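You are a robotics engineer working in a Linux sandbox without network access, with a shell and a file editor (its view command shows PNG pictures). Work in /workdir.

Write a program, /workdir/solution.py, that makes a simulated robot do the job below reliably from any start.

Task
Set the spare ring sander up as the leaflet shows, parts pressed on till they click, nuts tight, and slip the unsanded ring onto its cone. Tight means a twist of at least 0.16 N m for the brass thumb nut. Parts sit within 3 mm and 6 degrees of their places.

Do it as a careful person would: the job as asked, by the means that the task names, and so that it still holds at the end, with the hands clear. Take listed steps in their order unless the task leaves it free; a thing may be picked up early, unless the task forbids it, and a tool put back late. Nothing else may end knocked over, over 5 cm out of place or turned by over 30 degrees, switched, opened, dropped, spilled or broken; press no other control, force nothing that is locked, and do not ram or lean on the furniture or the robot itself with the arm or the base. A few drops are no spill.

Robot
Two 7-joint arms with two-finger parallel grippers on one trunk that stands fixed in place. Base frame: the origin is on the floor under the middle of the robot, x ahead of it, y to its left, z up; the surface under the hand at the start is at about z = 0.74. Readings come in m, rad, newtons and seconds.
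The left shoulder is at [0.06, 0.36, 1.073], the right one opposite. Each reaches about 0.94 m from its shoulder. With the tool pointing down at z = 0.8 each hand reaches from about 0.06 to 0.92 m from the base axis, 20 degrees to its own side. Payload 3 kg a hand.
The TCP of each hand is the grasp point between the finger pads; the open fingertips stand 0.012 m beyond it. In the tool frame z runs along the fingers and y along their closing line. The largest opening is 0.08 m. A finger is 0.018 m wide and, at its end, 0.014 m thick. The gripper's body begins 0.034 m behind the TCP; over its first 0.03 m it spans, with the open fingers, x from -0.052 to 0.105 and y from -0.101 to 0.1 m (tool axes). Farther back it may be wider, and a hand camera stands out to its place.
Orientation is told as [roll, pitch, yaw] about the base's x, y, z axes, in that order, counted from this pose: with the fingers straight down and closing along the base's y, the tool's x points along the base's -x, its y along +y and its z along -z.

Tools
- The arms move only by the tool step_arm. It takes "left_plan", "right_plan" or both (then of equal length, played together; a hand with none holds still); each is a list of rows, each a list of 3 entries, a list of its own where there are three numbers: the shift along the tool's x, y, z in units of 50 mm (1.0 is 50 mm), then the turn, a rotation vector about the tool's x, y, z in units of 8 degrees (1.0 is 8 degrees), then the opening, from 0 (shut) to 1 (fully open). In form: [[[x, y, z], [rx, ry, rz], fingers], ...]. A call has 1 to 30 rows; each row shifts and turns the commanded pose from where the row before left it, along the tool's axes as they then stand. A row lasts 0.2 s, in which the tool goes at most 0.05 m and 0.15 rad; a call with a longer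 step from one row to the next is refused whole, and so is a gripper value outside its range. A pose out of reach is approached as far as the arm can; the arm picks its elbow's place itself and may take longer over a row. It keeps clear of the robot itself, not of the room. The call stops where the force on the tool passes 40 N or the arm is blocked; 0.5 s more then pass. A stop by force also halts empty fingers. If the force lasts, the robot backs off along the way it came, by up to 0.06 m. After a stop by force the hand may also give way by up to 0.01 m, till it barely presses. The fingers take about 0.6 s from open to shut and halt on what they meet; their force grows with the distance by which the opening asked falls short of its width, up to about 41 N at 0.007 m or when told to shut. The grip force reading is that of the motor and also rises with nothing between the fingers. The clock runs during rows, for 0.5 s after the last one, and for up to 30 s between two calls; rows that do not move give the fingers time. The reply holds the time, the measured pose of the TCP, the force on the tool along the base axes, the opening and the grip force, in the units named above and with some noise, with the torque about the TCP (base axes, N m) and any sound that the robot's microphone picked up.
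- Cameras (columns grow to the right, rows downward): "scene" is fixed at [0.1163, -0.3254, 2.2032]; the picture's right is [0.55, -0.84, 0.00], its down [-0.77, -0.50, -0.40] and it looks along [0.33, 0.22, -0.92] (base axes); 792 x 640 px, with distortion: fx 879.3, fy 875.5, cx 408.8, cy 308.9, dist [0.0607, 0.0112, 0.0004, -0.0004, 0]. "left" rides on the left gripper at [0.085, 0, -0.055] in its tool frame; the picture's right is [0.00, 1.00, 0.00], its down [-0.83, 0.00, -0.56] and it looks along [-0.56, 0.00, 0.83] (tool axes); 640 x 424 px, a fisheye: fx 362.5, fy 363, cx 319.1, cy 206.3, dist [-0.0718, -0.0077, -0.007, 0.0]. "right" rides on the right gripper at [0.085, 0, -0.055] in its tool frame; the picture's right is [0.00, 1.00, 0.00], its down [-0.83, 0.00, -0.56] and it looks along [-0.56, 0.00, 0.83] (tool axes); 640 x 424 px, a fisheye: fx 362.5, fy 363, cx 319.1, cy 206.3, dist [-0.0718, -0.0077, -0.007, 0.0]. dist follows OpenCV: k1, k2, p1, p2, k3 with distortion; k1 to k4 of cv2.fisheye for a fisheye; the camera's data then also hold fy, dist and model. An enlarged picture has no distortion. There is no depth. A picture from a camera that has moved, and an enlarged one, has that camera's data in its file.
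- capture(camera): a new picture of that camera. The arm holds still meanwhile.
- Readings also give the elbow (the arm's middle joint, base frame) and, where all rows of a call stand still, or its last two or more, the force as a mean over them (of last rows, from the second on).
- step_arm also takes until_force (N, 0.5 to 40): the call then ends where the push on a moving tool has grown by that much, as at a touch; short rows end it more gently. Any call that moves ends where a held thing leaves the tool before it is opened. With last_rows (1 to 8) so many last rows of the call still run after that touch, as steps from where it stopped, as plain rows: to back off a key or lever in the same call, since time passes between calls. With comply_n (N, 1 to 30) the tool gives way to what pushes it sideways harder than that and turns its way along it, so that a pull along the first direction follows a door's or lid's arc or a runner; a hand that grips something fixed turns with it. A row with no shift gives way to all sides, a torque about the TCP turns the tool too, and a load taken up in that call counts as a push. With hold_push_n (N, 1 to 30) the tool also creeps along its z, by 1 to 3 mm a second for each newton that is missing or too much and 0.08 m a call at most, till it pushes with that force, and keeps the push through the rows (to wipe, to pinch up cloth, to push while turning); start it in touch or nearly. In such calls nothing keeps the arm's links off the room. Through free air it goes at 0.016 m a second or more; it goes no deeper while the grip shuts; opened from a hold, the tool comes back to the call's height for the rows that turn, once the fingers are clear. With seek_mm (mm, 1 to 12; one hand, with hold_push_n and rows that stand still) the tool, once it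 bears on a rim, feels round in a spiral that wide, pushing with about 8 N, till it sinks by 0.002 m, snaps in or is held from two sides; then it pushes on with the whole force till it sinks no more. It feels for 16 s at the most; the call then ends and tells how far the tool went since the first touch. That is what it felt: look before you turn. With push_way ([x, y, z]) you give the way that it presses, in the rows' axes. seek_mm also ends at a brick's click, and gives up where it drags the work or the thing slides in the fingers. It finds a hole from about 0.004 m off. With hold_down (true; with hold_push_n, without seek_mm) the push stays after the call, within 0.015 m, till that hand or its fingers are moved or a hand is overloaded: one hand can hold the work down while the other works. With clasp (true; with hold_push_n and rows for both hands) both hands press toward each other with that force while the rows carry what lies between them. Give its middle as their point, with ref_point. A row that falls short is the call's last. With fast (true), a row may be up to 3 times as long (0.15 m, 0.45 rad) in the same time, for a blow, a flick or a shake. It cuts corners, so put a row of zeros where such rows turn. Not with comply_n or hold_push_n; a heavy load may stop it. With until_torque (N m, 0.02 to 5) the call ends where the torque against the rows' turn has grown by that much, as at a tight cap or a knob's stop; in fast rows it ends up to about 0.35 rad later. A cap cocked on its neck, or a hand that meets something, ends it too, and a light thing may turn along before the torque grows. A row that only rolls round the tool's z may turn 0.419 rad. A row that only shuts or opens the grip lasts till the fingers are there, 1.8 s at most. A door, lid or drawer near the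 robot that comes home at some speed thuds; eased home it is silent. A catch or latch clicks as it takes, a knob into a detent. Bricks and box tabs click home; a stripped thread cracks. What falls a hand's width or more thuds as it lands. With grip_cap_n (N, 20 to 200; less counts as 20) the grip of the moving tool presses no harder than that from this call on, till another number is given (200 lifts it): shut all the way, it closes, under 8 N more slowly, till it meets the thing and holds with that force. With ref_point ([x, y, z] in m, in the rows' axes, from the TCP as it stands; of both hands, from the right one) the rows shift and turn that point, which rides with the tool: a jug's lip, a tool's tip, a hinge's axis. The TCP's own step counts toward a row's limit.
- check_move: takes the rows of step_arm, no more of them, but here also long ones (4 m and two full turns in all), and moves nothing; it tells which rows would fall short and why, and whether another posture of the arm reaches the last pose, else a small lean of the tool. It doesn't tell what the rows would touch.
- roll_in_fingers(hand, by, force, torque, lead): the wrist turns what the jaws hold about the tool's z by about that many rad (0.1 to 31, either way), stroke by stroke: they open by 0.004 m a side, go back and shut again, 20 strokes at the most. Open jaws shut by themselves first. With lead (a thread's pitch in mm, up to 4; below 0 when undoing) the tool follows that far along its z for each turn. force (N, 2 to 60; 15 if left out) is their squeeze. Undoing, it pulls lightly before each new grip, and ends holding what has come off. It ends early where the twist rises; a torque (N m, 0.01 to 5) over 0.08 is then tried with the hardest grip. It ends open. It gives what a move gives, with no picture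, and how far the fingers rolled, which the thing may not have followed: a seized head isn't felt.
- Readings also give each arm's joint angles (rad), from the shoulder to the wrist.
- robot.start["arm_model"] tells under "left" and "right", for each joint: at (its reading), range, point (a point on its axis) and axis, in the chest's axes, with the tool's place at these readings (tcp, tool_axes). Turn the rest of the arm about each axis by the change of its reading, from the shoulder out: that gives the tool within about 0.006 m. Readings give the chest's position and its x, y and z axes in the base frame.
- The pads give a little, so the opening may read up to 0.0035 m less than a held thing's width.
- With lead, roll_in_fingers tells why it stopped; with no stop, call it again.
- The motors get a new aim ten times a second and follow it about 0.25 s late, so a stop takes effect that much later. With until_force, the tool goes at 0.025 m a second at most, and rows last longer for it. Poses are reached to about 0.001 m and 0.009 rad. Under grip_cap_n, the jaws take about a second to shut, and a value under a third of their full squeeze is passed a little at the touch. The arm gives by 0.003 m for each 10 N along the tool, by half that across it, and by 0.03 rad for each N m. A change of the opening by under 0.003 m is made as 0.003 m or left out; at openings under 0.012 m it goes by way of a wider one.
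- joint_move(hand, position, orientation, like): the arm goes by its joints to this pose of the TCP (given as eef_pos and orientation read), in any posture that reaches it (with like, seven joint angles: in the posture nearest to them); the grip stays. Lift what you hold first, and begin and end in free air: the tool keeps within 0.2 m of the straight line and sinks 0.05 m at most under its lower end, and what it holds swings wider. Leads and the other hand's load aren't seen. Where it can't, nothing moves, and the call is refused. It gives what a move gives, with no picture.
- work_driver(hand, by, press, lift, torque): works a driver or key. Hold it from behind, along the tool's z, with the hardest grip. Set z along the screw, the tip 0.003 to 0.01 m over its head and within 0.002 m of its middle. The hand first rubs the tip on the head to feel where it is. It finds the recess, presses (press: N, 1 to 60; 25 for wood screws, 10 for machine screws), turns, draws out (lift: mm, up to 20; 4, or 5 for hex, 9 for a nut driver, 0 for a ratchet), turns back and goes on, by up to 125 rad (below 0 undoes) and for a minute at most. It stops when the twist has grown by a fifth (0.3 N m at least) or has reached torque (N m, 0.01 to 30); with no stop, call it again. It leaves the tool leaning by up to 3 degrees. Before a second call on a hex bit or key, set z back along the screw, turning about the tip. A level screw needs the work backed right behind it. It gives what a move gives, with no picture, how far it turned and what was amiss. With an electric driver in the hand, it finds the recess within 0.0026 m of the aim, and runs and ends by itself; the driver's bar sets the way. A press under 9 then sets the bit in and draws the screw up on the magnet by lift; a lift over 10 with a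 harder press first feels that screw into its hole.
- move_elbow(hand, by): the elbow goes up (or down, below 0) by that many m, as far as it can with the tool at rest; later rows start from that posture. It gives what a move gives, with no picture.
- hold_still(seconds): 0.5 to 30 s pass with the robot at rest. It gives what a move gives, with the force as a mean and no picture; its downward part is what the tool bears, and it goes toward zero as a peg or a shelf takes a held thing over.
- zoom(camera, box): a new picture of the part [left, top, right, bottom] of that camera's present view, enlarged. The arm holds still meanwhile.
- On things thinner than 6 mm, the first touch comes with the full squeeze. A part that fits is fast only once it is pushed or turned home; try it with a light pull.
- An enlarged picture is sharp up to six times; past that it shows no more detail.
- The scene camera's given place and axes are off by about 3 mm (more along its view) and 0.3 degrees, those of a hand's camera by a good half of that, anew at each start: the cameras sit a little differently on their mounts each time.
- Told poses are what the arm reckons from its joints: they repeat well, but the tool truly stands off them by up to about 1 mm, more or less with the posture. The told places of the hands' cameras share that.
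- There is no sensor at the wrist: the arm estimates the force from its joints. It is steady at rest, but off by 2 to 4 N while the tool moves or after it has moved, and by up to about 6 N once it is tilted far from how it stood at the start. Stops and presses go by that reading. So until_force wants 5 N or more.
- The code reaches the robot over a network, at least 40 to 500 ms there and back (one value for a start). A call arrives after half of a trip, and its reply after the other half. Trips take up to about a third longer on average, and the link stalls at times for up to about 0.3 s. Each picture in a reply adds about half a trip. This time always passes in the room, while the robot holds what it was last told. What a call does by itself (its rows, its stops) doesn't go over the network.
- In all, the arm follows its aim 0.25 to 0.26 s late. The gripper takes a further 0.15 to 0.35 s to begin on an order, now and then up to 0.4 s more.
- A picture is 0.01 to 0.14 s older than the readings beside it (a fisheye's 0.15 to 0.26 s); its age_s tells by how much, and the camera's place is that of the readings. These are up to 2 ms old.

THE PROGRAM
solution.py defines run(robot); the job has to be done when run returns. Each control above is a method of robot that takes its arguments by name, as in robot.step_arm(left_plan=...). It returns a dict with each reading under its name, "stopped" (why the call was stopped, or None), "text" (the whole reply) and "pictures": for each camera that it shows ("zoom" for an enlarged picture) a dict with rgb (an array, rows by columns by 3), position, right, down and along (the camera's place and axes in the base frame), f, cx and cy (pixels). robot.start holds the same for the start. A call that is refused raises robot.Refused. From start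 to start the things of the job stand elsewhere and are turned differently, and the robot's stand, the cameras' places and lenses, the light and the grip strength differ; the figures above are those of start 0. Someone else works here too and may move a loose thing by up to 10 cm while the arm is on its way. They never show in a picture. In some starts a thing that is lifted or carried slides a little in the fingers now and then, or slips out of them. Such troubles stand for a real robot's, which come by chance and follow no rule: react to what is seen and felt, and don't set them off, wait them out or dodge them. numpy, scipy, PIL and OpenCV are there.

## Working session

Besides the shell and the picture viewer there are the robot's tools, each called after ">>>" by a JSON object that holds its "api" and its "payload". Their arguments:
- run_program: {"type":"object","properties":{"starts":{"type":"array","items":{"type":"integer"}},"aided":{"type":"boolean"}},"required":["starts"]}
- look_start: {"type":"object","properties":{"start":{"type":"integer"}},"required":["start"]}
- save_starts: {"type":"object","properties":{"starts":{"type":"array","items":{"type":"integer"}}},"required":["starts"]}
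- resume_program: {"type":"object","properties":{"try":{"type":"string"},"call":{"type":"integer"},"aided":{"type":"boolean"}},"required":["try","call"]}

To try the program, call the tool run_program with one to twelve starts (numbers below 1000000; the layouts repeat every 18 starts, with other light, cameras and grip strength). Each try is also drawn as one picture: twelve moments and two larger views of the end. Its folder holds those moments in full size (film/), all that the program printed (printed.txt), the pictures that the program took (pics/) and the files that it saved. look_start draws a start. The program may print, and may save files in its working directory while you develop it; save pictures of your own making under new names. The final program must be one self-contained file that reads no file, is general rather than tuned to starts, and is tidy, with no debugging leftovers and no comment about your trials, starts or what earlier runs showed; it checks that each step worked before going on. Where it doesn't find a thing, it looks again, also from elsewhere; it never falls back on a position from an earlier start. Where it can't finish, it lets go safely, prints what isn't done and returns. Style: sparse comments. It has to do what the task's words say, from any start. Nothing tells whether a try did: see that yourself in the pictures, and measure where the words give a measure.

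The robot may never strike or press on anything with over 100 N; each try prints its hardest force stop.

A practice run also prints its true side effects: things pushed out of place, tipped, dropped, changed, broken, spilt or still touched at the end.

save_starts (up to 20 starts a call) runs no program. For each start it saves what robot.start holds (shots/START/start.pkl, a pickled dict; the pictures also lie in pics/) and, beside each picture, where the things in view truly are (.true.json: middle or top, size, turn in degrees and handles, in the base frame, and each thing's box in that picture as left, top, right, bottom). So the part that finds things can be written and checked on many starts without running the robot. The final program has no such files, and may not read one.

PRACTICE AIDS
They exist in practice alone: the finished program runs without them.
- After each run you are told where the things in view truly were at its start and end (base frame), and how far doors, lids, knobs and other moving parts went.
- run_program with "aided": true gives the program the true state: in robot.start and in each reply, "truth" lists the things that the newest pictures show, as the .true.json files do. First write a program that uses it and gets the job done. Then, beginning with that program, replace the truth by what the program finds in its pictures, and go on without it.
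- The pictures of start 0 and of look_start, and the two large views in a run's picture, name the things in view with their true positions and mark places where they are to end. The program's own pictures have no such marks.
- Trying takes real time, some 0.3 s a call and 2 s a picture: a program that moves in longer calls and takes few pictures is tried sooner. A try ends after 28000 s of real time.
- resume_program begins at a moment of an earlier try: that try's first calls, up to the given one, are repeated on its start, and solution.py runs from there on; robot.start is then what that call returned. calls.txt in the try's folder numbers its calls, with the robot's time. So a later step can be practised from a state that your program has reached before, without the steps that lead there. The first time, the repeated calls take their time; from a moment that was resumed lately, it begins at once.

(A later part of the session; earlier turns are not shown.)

```bash
cd /workdir; wc -l src/*; cat src/d_arm.py
```

```text
  209 src/a_core.py
  203 src/b_models.py
  288 src/c_vision.py
  216 src/d_arm.py
  357 src/e_plan.py
  459 src/f_job.py
   41 src/z_dev.py
 1773 total


# ---------------------------------------------------------------- arms

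UPPER_ARM, FOREARM, FOREARM_SLANT = 0.3266, 0.3928, 12.1 * DEG
FULL_GAP = 0.08
SHOULDER = np.array([0.06, 0.36, 1.073])
PLAIN_POSTURE = [0, 0.4, 0, 1.5, 0, 1.3, 0]


class Trouble(Exception):
    """A step has not worked."""


class NoWay(Trouble):
    """The hand cannot be brought to a place."""


def posture(side, hands):
    """Wrist and elbow with the elbow up, and the least room (rad, or 2 cm of reach) left to a limit of the arm."""
    way, shoulder = hands[..., :3, 2], SHOULDER * (1, side, 1)
    wrist = flange = hands[..., :3, 3] - 0.207 * way
    for _ in range(5):
        span = length(wrist - shoulder, axis=-1, keepdims=True)
        ahead = (wrist - shoulder) / span
        up = unit(across(Z, ahead))
        bend = np.arccos(np.clip((span ** 2 + FOREARM ** 2 - UPPER_ARM ** 2) / (2 * span * FOREARM), -1, 1))
        fore = ahead * np.cos(bend + FOREARM_SLANT) - up * np.sin(bend + FOREARM_SLANT)
        out = unit(across(fore, way))
        before, wrist = wrist, flange - 0.088 * out
    elbow = wrist - FOREARM * (ahead * np.cos(bend) - up * np.sin(bend))
    twist = np.arccos(np.clip((unit(np.cross(way, fore)) * np.cross(ahead, up)).sum(-1), -1, 1))
    pitch = np.arccos(np.clip((fore * way).sum(-1), -1, 1))
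    back = -hands[..., :3, 0]
    roll = side * np.arctan2((np.cross(back, out) * way).sum(-1), (back * out).sum(-1))
    roll = (roll + 0.785 + np.pi) % (2 * np.pi) - np.pi
    stretch = (UPPER_ARM + FOREARM - length(wrist - shoulder, axis=-1)) / 0.02
    folded = 2.5 * (pitch - 0.17) - length(wrist - before, axis=-1) / 0.03
    return wrist, elbow, np.min([stretch, 2.0 - twist, folded, 3.0 - pitch, 2.8 - np.abs(roll)], axis=0)


def leaning(yaw, tilt):
    return turn(Z * yaw) @ DOWN @ turn(Y * tilt)


def glide(start, end, long_way=False, stride=0.04):
    """Poses from one to the other on a straight line, the lean and the yaw changing evenly."""
    leans = [swing(-Z, frame[:3, 2]) for frame in (start, end)]
    yaws = [turn_of(turn(-lean) @ frame[:3, :3] @ DOWN)[2] for lean, frame in zip(leans, (start, end))]
    spin = (yaws[1] - yaws[0] + np.pi) % (2 * np.pi) - np.pi
    spin -= long_way * np.sign(spin) * 2 * np.pi
    shift = end[:3, 3] - start[:3, 3]
    count = int(max(length(shift) / stride, np.hypot(spin, length(leans[1] - leans[0])) / 0.12)) + 1
    share = np.arange(1, count + 1)[:, None] / count
    axes = turn(leans[0] + share * (leans[1] - leans[0])) @ turn(Z * (yaws[0] + share * spin)) @ DOWN
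    return pose(start[:3, 3] + share * shift, axes)


def apart(one, other):
    """Distance and angle between two frames."""
    return length(one[:3, 3] - other[:3, 3]), length(turn_of(one[:3, :3].T @ other[:3, :3]))


class Arm:
    def __init__(self, robot, name):
        self.robot, self.name, self.side = robot, name, 1 if name == 'left' else -1
        self.shoulder, self.lens = SHOULDER * (1, self.side, 1), Picture(robot.start['pictures'][name])
        self.eye, self.gap, self.clicks = CAMERA, FULL_GAP, 0
        self.load, self.grip, self.width = None, None, 0
        self.read(robot.start)
        self.aim = self.pose

    def listen(self, reply):
        sounds = ' '.join(line for line in reply['text'].splitlines() if 'heard' in line)
        self.clicks += sounds.count('snap') - sounds.count('pop')

    def read(self, reply):
        axes = Rotation.from_euler('xyz', reply[self.name + '_orientation']).as_matrix() @ DOWN
        self.pose = pose(reply[self.name + '_eef_pos'], axes)
        self.opening, self.force = reply[self.name + '_opening'], np.array(reply[self.name + '_ft_force'])
        yaw, pitch = reply[self.name + '_joint angles'][:2]
        self.wound = abs(yaw) > 1.6 and pitch < 0  # the shoulder is turned back to front
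        self.listen(reply)
        trace(self, reply)  #DEV
        if self.load and (self.opening < 0.4 * self.width or 'left the tool' in (reply['stopped'] or '')):
            self.load.hint, self.load, self.aim = self.pose[:3, 3], None, self.pose
            raise Trouble('it slipped out of the fingers')
        return reply['stopped']

    def follow(self, poses, pace=0.048, rest=0, **options):
        """Moves through the poses at `pace` a row; gives the reason if it was stopped.

        Rows count from the commanded pose, `aim`, and are taken to 0.1 mm."""
        rows, aims = [], [self.aim]
        for there in [*poses, *[None] * rest]:
            there = aims[-1] if there is None else there
            shift, angle = apart(aims[-1], there)
            for left in range(int(max(shift / pace, angle / 0.147)) + 1, 0, -1):
                step = inverse(aims[-1]) @ there
                step = np.r_[np.round(step[:3, 3] / left, 4), np.round(turn_of(step) / left, 3)]
                rows.append([(step[:3] / 0.05).tolist(), (step[3:] / (8 * DEG)).tolist(), self.gap / FULL_GAP])
                aims.append(aims[-1] @ nudge(step))
        for first in range(0, len(rows), 30):
            reply = self.robot.step_arm(**{self.name + '_plan': rows[first:first + 30]}, **options)
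            stopped = self.read(reply)
            if not stopped and 'out of reach' in reply['text'] and apart(self.pose, aims[:first + 31][-1])[0] > 8 * MM:
                self.aim = self.pose
                raise NoWay(f'the {self.name} arm fell short')
            if stopped:
                self.aim = self.pose
                return stopped
        self.aim = aims[-1]
        if not options and apart(aims[0], self.aim)[0] > 0.02:
            off = inverse(self.aim) @ self.pose
            astray = length(off[:3, 3]) > 1.6 * MM or length(turn_of(off)) > 1.2 * DEG
            log('off', (self.pose - self.aim)[:3, 3] / MM, length(turn_of(off)) / DEG, to='log.txt' if astray else 'calls.log')  #DEV
            self.aim = self.aim @ nudge(np.r_[off[:3, 3], turn_of(off)] * (1 if astray else 0.3))
        return None

    def move(self, poses, pace=0.048, **options):
        stopped = self.follow(poses, pace, **options)
        if stopped:
            raise Trouble(f'the {self.name} arm was stopped: {stopped}')

    def straighten(self):
        """Goes by the joints to a place high over the bench, in the plain posture."""
        with suppress(self.robot.Refused):
            self.read(self.robot.joint_move(hand=self.name, position=[0.68, 0.42 * self.side, 1.14],
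                                            orientation=[0, 0, 0], like=PLAIN_POSTURE))
            self.aim = self.pose

    def set_gap(self, gap, **options):
        self.gap = min(gap, FULL_GAP)
        self.follow([], rest=1, **options)

    def approach(self, goal, force, pace=1.5 * MM):
        """Goes toward `goal`, giving way sideways, until it is resisted with `force` or something clicks;
        gives the distance left."""
        way, clicks, left = unit((goal - self.aim)[:3, 3]), self.clicks, np.inf
        for _ in range(6):
            stopped = self.follow([goal], pace, rest=2, until_force=force)
            before, left = left, (goal - self.pose)[:3, 3] @ way
            log('approach left', left / MM, 'side', ((self.pose - goal)[:3, 3] + way * left) / MM, 'of', force, 'F', self.force, bool(stopped))  #DEV
            if stopped and 'as much as was asked' in stopped:
                self.aim = shifted(goal, -way * left)
            if not stopped or self.clicks > clicks or before - left < MM:
                break
            goal = pose(self.pose[:3, 3] + way * left, goal[:3, :3])
        return left

    def push(self, way, force, travel, aside=0 * Z):
        """Pushes along `way`, harder by steps up to `force`, until something clicks or gives by `travel`.

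        The arm yields least toward its shoulder, so the aim is steered to keep the push straight; the tool is
        led onto the line that runs `aside` from where it begins."""
        clicks, idle, start = self.clicks, self.force, self.pose[:3, 3]
        out = unit(start - self.shoulder)
        give = (0.55 * np.eye(3) - 0.33 * np.outer(out, out)) * MM
        for wanted in (*range(7, force - 1, 4), force, force, force):
            step = give @ (wanted * way + self.force - idle) * 0.85 + across(start + aside - self.pose[:3, 3], way) * 0.6
            stopped = self.follow([shifted(self.aim, step)], 1.2 * MM, rest=3)
            log('push', wanted, 'F', self.force - idle, 'went', (self.pose[:3, 3] - start) / MM, 'aim', (self.aim - self.pose)[:3, 3] / MM)  #DEV
            if stopped or self.clicks > clicks or (self.pose[:3, 3] - start) @ way > travel:
                break
        self.follow([pose(self.pose[:3, 3], self.aim[:3, :3])], 4 * MM, rest=2)

    def feel(self, way):
        """Feels round for the opening while pushing along `way`."""
        self.follow([], rest=3, hold_push_n=10, seek_mm=3, push_way=(way @ self.pose[:3, :3]).tolist())
        self.aim = self.pose

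    def solids(self, hand, gap):
        """What hides things from the hand's own camera, the load last."""
        solids = [(HAND[1:2], hand), *((FINGER, hand @ frame) for frame in finger_frames(gap))]
        return solids + [(self.load.kind.shapes, hand @ inverse(self.grip))] if self.load else solids

    def picture(self, reply, key):
        picture = Picture(reply['pictures'][key])
        picture.hand = picture.told @ inverse(CAMERA)
        picture.frame = picture.hand @ self.eye
        picture.hiders = self.solids(picture.hand, self.opening)
        self.listen(reply)
        trace_picture(self, reply, picture)  #DEV
        return picture

    def capture(self):
        return self.picture(self.robot.capture(camera=self.name), self.name)

    def zoom(self, points, margin=6 * MM):
        """An enlarged picture of these points."""
        points = apply(inverse(self.pose @ self.eye), points)
        size = np.array(self.lens.rgb.shape[1::-1])
        pixels = np.clip(self.lens.project(points), 0, size)
        low, high = pixels.min(0), pixels.max(0)
        half = np.clip((high - low).max() / 2 + margin * self.lens.focal[0] / length(points.mean(0)), 40, 205)
        middle = np.clip((low + high) / 2, half, size - half).astype(int)
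        box = np.r_[middle - int(half), middle + int(half)].tolist()
        return self.picture(self.robot.zoom(camera=self.name, box=box), 'zoom')

    def calibrate(self):
        """Finds how the camera sits on the hand, from the edges of the finger pads."""
        sights = []
        for gap in (0.024, FULL_GAP):
            self.set_gap(gap)
            self.follow([], rest=1)
            lines = pad_lines(self.opening)
            points = apply(self.pose, np.vstack(lines[0].chains))
            for group in (points,) if gap < FULL_GAP else np.split(points.reshape(-1, 2, 2, 3), 2, axis=1):
                picture = self.zoom(group.reshape(-1, 3))
                picture.hiders = []
                sights.append(Sight(picture, lines, lambda six: (np.eye(4), CAMERA @ nudge(six)), step=0.7 * MM))
        six, share = max((fit(sights, [1.8 * MM, 1.8 * MM, 3 * MM] + [0.2 * DEG] * 3) for _ in range(4)),
                         key=lambda each: each[1])
        log('eye', self.name, np.round(six * 1000, 1), round(share, 2))  #DEV
        if share > 0.7:
            self.eye = CAMERA @ nudge(six)
```

```bash
cd /workdir; cat src/f_job.py
```

```text
# ---------------------------------------------------------------- the job

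# Places to look at more closely, in the motor's frame.
STATIONS = [(0.1, 0.15), (0.1, 0.4), (-0.1, 0.4), (-0.3, 0.25), (-0.3, -0.05), (-0.3, -0.35), (-0.05, -0.5),
            (-0.05, -0.22), (0.16, -0.05), (-0.08, 0.15)]
# Shares of a thing's edges that a picture has to show.
FAINT, FAIR, CLEAR = 0.4, 0.55, 0.66


class Job:
    def __init__(self, robot):
        self.robot, self.bench = robot, Bench()
        self.arms = [Arm(robot, 'right'), Arm(robot, 'left')]  # the one at work comes first
        self.overview, self.sites = [], []

    def park(self, arm):
        arm.move(self.bench.route(arm, pose((0.33, 0.56 * arm.side, 1.12), DOWN)))

    def go(self, arm, goal):
        """Takes the hand to `goal`, the other arm being parked; a wound arm is straightened first."""
        for _ in range(2):
            if arm is not self.arms[0] or arm.wound:
                self.park(self.arms[0])
                self.arms.sort(key=lambda each: each is not arm)
                arm.straighten()
            arm.move(self.bench.route(arm, goal), rest=1)
            if not arm.wound:
                break

    def view(self, points, arms=None, **options):
        """Brings a camera to where it sees the points well; gives its arm."""
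        views = [(*self.bench.viewpoint(arm, points, **options), arm) for arm in arms or self.arms]
        _, hand, arm = min(views, key=lambda each: each[0] + (each[2] is not self.arms[0]))
        if hand is None:
            raise NoWay('there is no place to see it from')
        arm.gap = arm.gap if arm.load else FULL_GAP
        self.go(arm, hand)
        return arm

    # ------------------------------------------------------------ finding

    def survey(self):
        bench, (right, left) = self.bench, self.arms
        for x in (0.58, 0.5, 0.42):
            for arm, y in ((left, 0.36), (left, 0.03), (right, -0.36)):
                self.go(arm, pose((x, y, 1.22), leaning(0, 25 * DEG)) @ pose(-CAMERA[:3, 3]))
                if arm.eye is CAMERA:
                    arm.calibrate()
                self.overview.append(arm.capture())
            if self.find_motor():
                break
        else:
            raise Trouble('the sander was not found')
        self.find_leaflet()
        site = self.site(self.arms[0] if bench.motor[1, 3] < 0.03 else left, TOP, None)
        bench.place_motor(pose(np.r_[site[:2, 3], bench.level], site[:3, :3]))

    def find_motor(self):
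        views = [(picture, picture.likeness(GREEN), picture.uncovered([])) for picture in self.overview]
        places = spot(views, np.array((0.065, 0.085)), (0.45, -0.5, 0.85), (0.95, 0.5, 0.85), [0], 5 * MM)
        for (_, place, _), yaw in itertools.product(places[:2], (0, 10, -10, 22, -22, 35, -35)):
            frame = pose((*place[:2], self.bench.level), turn(Z * yaw * DEG))
            frame, _ = locate(self.overview, MOTOR, frame, (15, 15, 1, 0, 0, 4), step=4 * MM)
            frame, share = locate(self.overview, MOTOR, frame, (4, 4, 1, 0, 0, 1.5), step=3 * MM)
            if share > 0.45:
                self.bench.place_motor(frame)
                return True
        return False

    def find_leaflet(self):
        bench = self.bench
        solids, middle = bench.solids(fixed=MOTOR), bench.motor[:3, 3]
        views = [(picture, picture.likeness(WHITE), picture.uncovered(solids)) for picture in self.overview]
        for _, place, yaw in spot(views, np.array((0.012, 0.21)), middle + (0.03, -0.7, 0), middle + (0.2, 0.2, 0),
                                  np.arange(-12, 13, 3) * DEG)[:1]:
            frame = pose(place - 12 * MM * X, turn(Z * yaw))
            for sigma in ((6, 40, 0, 0, 0, 2), (3, 8, 0, 0, 0, 1)):
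                frame, _ = locate(self.overview, LEAFLET_RIM, frame, sigma, hiders=solids, step=8 * MM)
            bench.leaflets.append(frame)

    def site(self, arm, shapes, axes):
        """The motor's frame as this arm finds it from those shapes, with its hand turned much as in `axes`."""
        bench = self.bench
        for known, known_axes, frame in self.sites:
            if known == (arm, shapes) and length(turn_of(known_axes.T @ axes)) < 35 * DEG:
                return frame
        points = apply(bench.motor, skin([shape for shape in shapes if shape is not HUBS], 6 * MM))
        rest = [shape for shape in MOTOR if shape not in shapes]
        pictures, eye = [], None
        for _ in range(2):
            try:
                self.view(points, [arm], axes=axes, unlike=eye)
            except NoWay:
                self.view(points, [arm], unlike=eye)
            pictures.append(arm.zoom(points, 12 * MM))
            eye = pictures[-1].frame[:3, 3]
        frame, share = locate(pictures, shapes, bench.motor, (2.5, 2.5, 1.5, 0, 0, 0.3),
                              hiders=bench.solids(fixed=rest), step=MM)
        frame = frame if share > FAINT else bench.motor
        if axes is not None:
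            self.sites.append(((arm, shapes), axes, frame))
        return frame

    def candidates(self, part):
        """Places where the overview shows the part's colour, as (score, place), those near its last place first."""
        kind, bench = part.kind, self.bench
        solids, middle = bench.solids(part, MOTOR), bench.motor[:3, 3]
        views = [(picture, picture.likeness(kind.colour), picture.uncovered(solids)) for picture in self.overview]
        found = [] if part.hint is None else [(0.26, part.hint)]
        for rest in kind.rests:
            points = apply(kind.standing(rest, 0 * Z), kind.points)
            height = 0.7 * points[:, 2].max()
            found += [each[:2] for each in spot(views, np.abs(points[:, :2]).max(0), middle + (-0.45, -0.62, height),
                                                middle + (0.26, 0.52, height), np.arange(0, 180, 15) * DEG)]
        return sorted(found, key=lambda each: (part.hint is not None and 2 * min(0.2, length((each[1] - part.hint)[:2]))) - each[0])

    def identify(self, part, place, arms=None):
        """Looks closely for the part round a place, from two sides; gives the share of its edges seen and its frame."""
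        kind, bench = part.kind, self.bench
        around = patch(place, bench.level + 0.015, max(kind.size, 0.02))
        pictures, eye = [], None
        for _ in range(2):
            arms = [self.view(around, arms, but=part, span=max(0.2, 0.08 + kind.size), unlike=eye)]
            pictures.append(arms[0].zoom(around, 22 * MM))
            eye = pictures[-1].frame[:3, 3]
        share, frame = recognise(pictures, kind, np.r_[place[:2], bench.level], bench.solids(part, MOTOR))
        for picture in pictures if kind is CAPACITOR else ():
            frame = label_upright(picture, frame)
        log('identify', place / MM, 'share', share, frame[:3, 3] / MM, 'up', frame[2, :3])  #DEV
        return share * bench.open_ground(frame[:3, 3]), frame

    def sightings(self, part, arms):
        """Looks round the bench, from the part's last place outward; yields (share, frame) for each likely spot."""
        bench, tried = self.bench, []
        stations = [bench.motor @ (*station, 0, 1) for station in STATIONS]
        if part.hint is not None:
            stations = [part.hint, *sorted(stations, key=lambda each: length(each[:2] - part.hint[:2]))]
        looks = [(None, 0.25)] * bool(self.overview) + [(station, 0.25) for station in stations] + [(None, 0)] * 3
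        for station, least in looks:
            if station is not None:
                points = patch(station, bench.level + 0.01, 0.06)
                with suppress(NoWay):
                    self.overview.append(self.view(points, arms, but=part, span=0.3).capture())
            fresh = (place for score, place in self.candidates(part) if score > least and bench.open_ground(place)
                     and all(length((place - each)[:2]) > 0.025 for each in tried))
            for place in itertools.islice(fresh, 2):
                tried.append(place)
                with suppress(NoWay):
                    yield self.identify(part, place, arms)

    def find(self, part, arms=None):
        log('== find', part.kind.name)  #DEV
        best = FAINT + 0.08, None
        if part.hint is not None:
            self.overview = []
        for count, sighting in enumerate(self.sightings(part, arms)):
            best = max(best, sighting, key=lambda each: each[0])
            if best[0] > max(FAIR, CLEAR - 0.025 * count):
                break
        part.share, part.frame = best
        if part.frame is None:
            self.overview = []
            raise Trouble(f'the {part.kind.name} was not found')

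    def lose(self, part, why):
        part.hint, part.frame, part.placed = part.frame[:3, 3], None, False
        raise Trouble(why)

    # ------------------------------------------------------------ handling

    def take(self, part, move):
        """Grips and lifts the part; gives False if it lies too differently for this move."""
        arm, kind = move.arm, part.kind
        arm.gap = move.width + SPARE
        self.go(arm, move.source[-1])
        picture = arm.zoom(part.points(), 10 * MM)
        frame, share = locate([picture], kind.shapes, part.frame, (3, 3, 0.5, 0, 0, 3), hiders=self.bench.solids(part))
        if share < min(FAIR, part.share - 0.15):
            self.lose(part, 'it is not where it was')
        frame = label_upright(picture, frame) if kind is CAPACITOR else frame
        shift, angle = apart(frame, part.frame)
        grip, above, hover = frame @ inverse(part.frame) @ move.source
        part.frame = frame
        if shift > 5 * MM or angle > 6 * DEG:
            return False
        arm.move([above], 0.03, rest=1)
        trouble = 'the fingers met something' if arm.approach(grip, 10, 3 * MM) > 1.5 * MM else None
        if not trouble:
            for cap in (20, kind.squeeze):
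                arm.set_gap(0, grip_cap_n=cap)
            log('gripped', arm.opening / MM, 'for', move.width / MM)  #DEV
            if -3.5 * MM < arm.opening - move.width < 1.5 * MM:
                arm.load, arm.width, arm.grip, part.frame = part, move.width, move.grip, None
            else:
                trouble = 'the fingers did not close on it'
                arm.set_gap(move.width + SPARE)
        arm.move([above, hover], 0.02)
        if trouble:
            self.lose(part, trouble)
        return True

    def check_grip(self, arm):
        """Measures how the load sits in the fingers."""
        kind, frame = arm.load.kind, arm.pose @ inverse(arm.grip)
        picture = arm.zoom(apply(frame, kind.points))
        picture.hiders.pop()
        best = FAINT, frame
        for wide in (1, 3):
            if best[0] < CLEAR:
                found, share = locate([picture], kind.shapes, frame, (1.5 * wide, 0.3, 1.5 * wide, 1, 3 * wide, 1),
                                      picture.hand @ pose(Z * 6 * MM), self.bench.solids(), MM)
                best = max(best, (share - 0.03 * (wide - 1), found), key=lambda each: each[0])
        arm.grip = inverse(best[1]) @ picture.hand

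    def let_go(self, arm, move):
        part, arm.load = arm.load, None
        part.frame = arm.pose @ inverse(arm.grip)
        arm.set_gap(arm.width + SPARE)
        arm.move(shifted(arm.aim, (move.target[1:] - move.target[0])[:, :3, 3]), 0.02, rest=1)

    def set_down(self, arm, move):
        part = arm.load
        self.go(arm, move.target[-1])
        self.check_grip(arm)
        arm.move([shifted(move.frame @ arm.grip, Z * 10 * MM)], 0.03, rest=1)
        arm.approach(shifted(move.frame @ arm.grip, -Z * 0.7 * MM), 6)
        self.let_go(arm, move)
        part.frame = part.kind.lying(part.frame, self.bench.level)

    def put_away(self, arm):
        """Lays down whatever the hand holds; long parts go back into the rack."""
        part, kind, bench = arm.load, arm.load.kind, self.bench
        self.check_grip(arm)
        if kind in (TAPER, CONE):
            put = Choices(bench, arm, part, bench.motor @ part.seat.pocket @ kind.twins, held=True)
            if move := pair_up(put, put):
                self.set_down(arm, move)
                part.frame = move.frame
                return
        spots = bench.free_spots(part, [arm.pose[:3, 3]])
        for lift, rest, place in itertools.product((0, 3 * MM, 7 * MM), kind.rests, spots):
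            frames, costs = kind.set_down(rest, place + Z * lift)
            put = Choices(bench, arm, part, frames, extra=costs[:, None], held=True)
            if move := pair_up(put, put):
                self.set_down(arm, move)
                return
        raise Trouble('there is no place to lay it down')

    def insert(self, arm, move, site):
        part, seat, clicks = arm.load, arm.load.seat, arm.clicks
        frame, way = site @ inverse(self.bench.motor) @ move.frame, site[:3, :3] @ seat.way
        ready, enough = way * (seat.depth + 14 * MM), seat.detent + 3.5 * MM

        def short():
            return (arm.pose - frame @ arm.grip)[:3, 3] @ way

        self.go(arm, shifted(frame @ arm.grip, ready + site[:3, :3] @ seat.aside))
        for _ in range(3):
            self.check_grip(arm)
            home = frame @ arm.grip
            arm.move(shifted(home, np.array([ready, way * (seat.depth + 4 * MM)])), 0.01, rest=1)
            entered = arm.approach(shifted(home, way * max(seat.depth - 5 * MM, -MM)), 8, MM) < 2.5 * MM
            for attempt in range(3):
                if (entered or attempt) and short() > 0 and arm.clicks == clicks:
                    arm.approach(shifted(arm.aim, -way * (short() + 1.5 * MM)), 10, 2.5 * MM)
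                if attempt == 2 or arm.clicks > clicks or short() < min(enough, seat.depth - 3 * MM * (not attempt) + enough * attempt):
                    break
                arm.feel(-way)
                log('felt', short() / MM, (arm.pose - home)[:3, 3] / MM)  #DEV
            self.check_grip(arm)
            if short() < enough or arm.clicks > clicks:
                break
            arm.move([shifted(arm.aim, ready - way * short())], 4 * MM, rest=1)
        else:
            self.sites = []
            raise Trouble('it does not go on')
        log('in', short() / MM, 'clicks', arm.clicks - clicks)  #DEV
        if seat.detent and arm.clicks == clicks and part.kind is not CONE:
            arm.push(-way, 23, seat.detent + 4 * MM)
        part.site, part.presses, part.placed, part.fast = site, 0, True, arm.clicks > clicks
        self.let_go(arm, move)
        slid = seat.detent * (not part.fast) - (part.frame - frame)[:3, 3] @ way
        part.frame = shifted(part.frame, way * max(0, slid))

    def carry(self, part):
        move = plan(self.bench, self.arms, part)
        if not move:
            return self.rake(part)
        arm = move.arm
        log('== carry', part.kind.name, arm.name, describe(move.source[0]), '>', describe(move.target[0]), move.seated, move.cost)  #DEV
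        site = move.seated and self.site(arm, part.seat.site, move.target[0, :3, :3])
        if self.take(part, move):
            self.insert(arm, move, site) if move.seated else self.set_down(arm, move)

    def rake(self, part):
        """Draws a part that no hand can get at into the open, with the steel taper."""
        bench = self.bench
        taper = next(each for each in bench.parts if each.kind is TAPER)
        move = not (taper.placed or taper is part) and rake_grip(bench, self.arms, taper, part)
        if not move:
            raise Trouble('the hand cannot get at it')
        arm = move.arm
        log('== rake', part.kind.name, arm.name, describe(move.source[0]))  #DEV
        if not self.take(taper, move):
            return
        for _ in range(6):
            self.check_grip(arm)
            gain, stroke = rake_stroke(bench, arm, arm.grip, part)
            if not gain:
                break
            shift, above, start, end = stroke
            log('stroke', describe(start), (part.frame - bench.motor)[:2, 3] / MM, shift[:2] / MM)  #DEV
            self.go(arm, above)
            if arm.approach(start, 5, 4 * MM) < 3 * MM:
                arm.follow([end], 4 * MM, rest=1, until_force=8)
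            part.hint, part.frame = part.frame[:3, 3] + shift, None
            back = shifted(arm.aim, -unit(shift) * 6 * MM)
            arm.move([back, shifted(back, (above - start)[:3, 3])], 0.01, rest=1)
            self.find(part, [arm])
            if plan(bench, self.arms, part):
                break
        self.put_away(arm)

    # ------------------------------------------------------------ making fast

    def proud(self, part):
        """How far the part stands out of its seat."""
        arm, seat, best = self.arms[0], part.seat, (FAINT, None)
        for look in range(3):
            if best[0] > FAIR:
                break
            if look:
                arm = self.view(part.points(), but=part, unlike=(arm.pose @ CAMERA)[:3, 3])
            frame, share = locate([arm.zoom(part.points())], part.kind.shapes, part.frame, (0.7, 0.7, 2.5, 1, 1, 1),
                                  part.frame, self.bench.solids(part), MM)
            best = max(best, (share, frame), key=lambda each: each[0])
        if best[1] is None:
            self.lose(part, 'it is not on its seat')
        part.frame = best[1]
        return (inverse(part.site) @ part.frame - seat.frame)[:3, 3] @ seat.way

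    def press(self, part):
        """Presses on the part's back with the fingers until it clicks or, if it has no click, stops."""
        seat, bench = part.seat, self.bench
        way, gap = bench.motor[:3, :3] @ seat.way, seat.fork * MM
        back = part.frame[:3, 3] + way * part.kind.points[:, 2].max()
        corners = np.array([(x, 7 * MM * (part.kind in (TAPER, CONE)), z) for x in (-9 * MM, 9 * MM) for z in (-2 * MM, 12 * MM)])
        hands = []
        for lean in sorted(itertools.product((0, 7, -7, 15, -15, 28, -28), repeat=2), key=length):
            for yaw in range(0, 360, 90):
                axes = bench.motor[:3, :3] @ turn(np.r_[lean, 0] * DEG) @ leaning(yaw * DEG, 0)
                ahead = corners @ axes.T @ -way
                if abs(axes[:, 1] @ way) < 0.08:
                    hands.append(pose(back - axes @ corners[ahead > ahead.max() - MM].mean(0), axes))
        off = across(back - (bench.motor @ seat.frame)[:3, 3], way)
        arm, (touch, ready) = bench.stance(self.arms, hands, gap, part, -way * 12 * MM, off)
        log('== press', arm.name, describe(touch))  #DEV
        arm.gap, clicks = gap, arm.clicks
        self.go(arm, ready)
        arm.move([shifted(touch, way * 4 * MM)], 0.01)
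        arm.approach(shifted(touch, -way * 5 * MM), 6 if seat.detent else 9, MM)
        if seat.detent and arm.clicks == clicks:
            sag = across(back - (part.site @ seat.frame)[:3, 3], way) * (part.kind in (TAPER, CONE))
            arm.push(-way, 35, seat.detent + 12 * MM, -sag)
        part.presses, part.fast = part.presses + 1, part.fast or arm.clicks > clicks
        arm.move([ready, shifted(ready, Z * 0.04)], 0.01, rest=1)

    def tighten(self, part):
        """Runs the nut down its stud until it is tight."""
        bench = self.bench
        middle = np.r_[part.frame[:2, 3], bench.level + 222 * MM]
        for lean, arm in itertools.product(range(0, 14, 2), self.arms):
            out = unit((middle - arm.shoulder) * (1, 1, 0))
            hand = pose(middle, turn(np.cross(out, Z) * lean * DEG) @ leaning(np.arctan2(out[1], out[0]) - arm.side * 45 * DEG, 0))
            if posture(arm.side, shifted(hand, Z * 0.025))[2] > 0.25:
                break
        else:
            raise Trouble('the hand cannot get at it')
        log('== tighten', arm.name, lean)  #DEV
        arm.gap = 24 * MM + SPARE
        self.go(arm, shifted(hand, Z * 0.025))
        for _ in range(5):
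            arm.approach(hand, 8, 4 * MM)
            stopped = arm.read(self.robot.roll_in_fingers(hand=arm.name, by=16, torque=0.3, lead=1))
            arm.aim = arm.pose
            log('rolled', stopped, (arm.pose - hand)[:3, 3] / MM)  #DEV
            arm.set_gap(24 * MM + SPARE)
            if stopped:
                part.fast = 'torque' in stopped
                break
        arm.move([shifted(arm.aim, Z * 0.025)], 0.01, rest=1)
        part.frame[2, 3] = bench.level + 214 * MM

    def secure(self, part):
        """Checks the part on its seat and makes it fast; gives whether it is done."""
        seat, proud = part.seat, self.proud(part)
        log('proud', proud / MM, 'fast', part.fast)  #DEV
        if part.kind is NUT and 'tighten' in SKIP: return True  #DEV
        if part.kind is NUT:
            if part.fast and proud < -4 * MM:
                return True
            self.tighten(part)
        elif proud < 4 * MM and (part.fast or seat.fork is None):
            return True
        elif proud < 2.5 * MM + part.presses * 0.5 * MM and (not seat.detent or part.presses > 2 and proud < MM):
            return True
        elif seat.fork is None or (part.kind is CAPACITOR and proud > (4 if part.presses else 7.5) * MM):
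            part.placed, self.sites = False, []
        else:
            self.press(part)
        return False

    def mount(self, part):
        for _ in range(20):
            try:
                if self.arms[0].load:
                    self.put_away(self.arms[0])
                for lost in sorted(self.bench.parts, key=lambda each: each.kind is not PAN):
                    if lost.frame is None:
                        self.find(lost)
                if not part.placed:
                    self.carry(part)
                if part.placed and self.secure(part):
                    part.done, part.frame = True, self.bench.motor @ part.seat.frame
                    return
            except Trouble as trouble:
                log('TROUBLE', part.kind.name, trouble); dump(self)  #DEV
                if hopeless(part, trouble): break  #DEV
                print(f'{part.kind.name}: {trouble}')
            except Exception:  #DEV
                log('CRASH', traceback.format_exc()); print('CRASH')  #DEV
                if hopeless(part, ''): break  #DEV
        if not KEEP_ON:  #DEV
            raise Trouble(f'the {part.kind.name} could not be fitted')

    def finish(self):
        for arm in self.arms:
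            if arm.load:
                self.put_away(arm)
            self.park(arm)


def run(robot):
    job = Job(robot)
    try:
        job.survey()
        for part in job.bench.parts:
            if skipped(part): continue  #DEV
            job.mount(part)
    except (Trouble, robot.Refused) as trouble:
        print('Stopped:', trouble)
    try:
        job.finish()
    except (Trouble, robot.Refused) as trouble:
        print('Could not clear the hands:', trouble)
    left = [part.kind.name for part in job.bench.parts if not part.done]
    print('Not done: ' + ', '.join(left) if left else 'The sander is set up and the ring is on its cone.')
```

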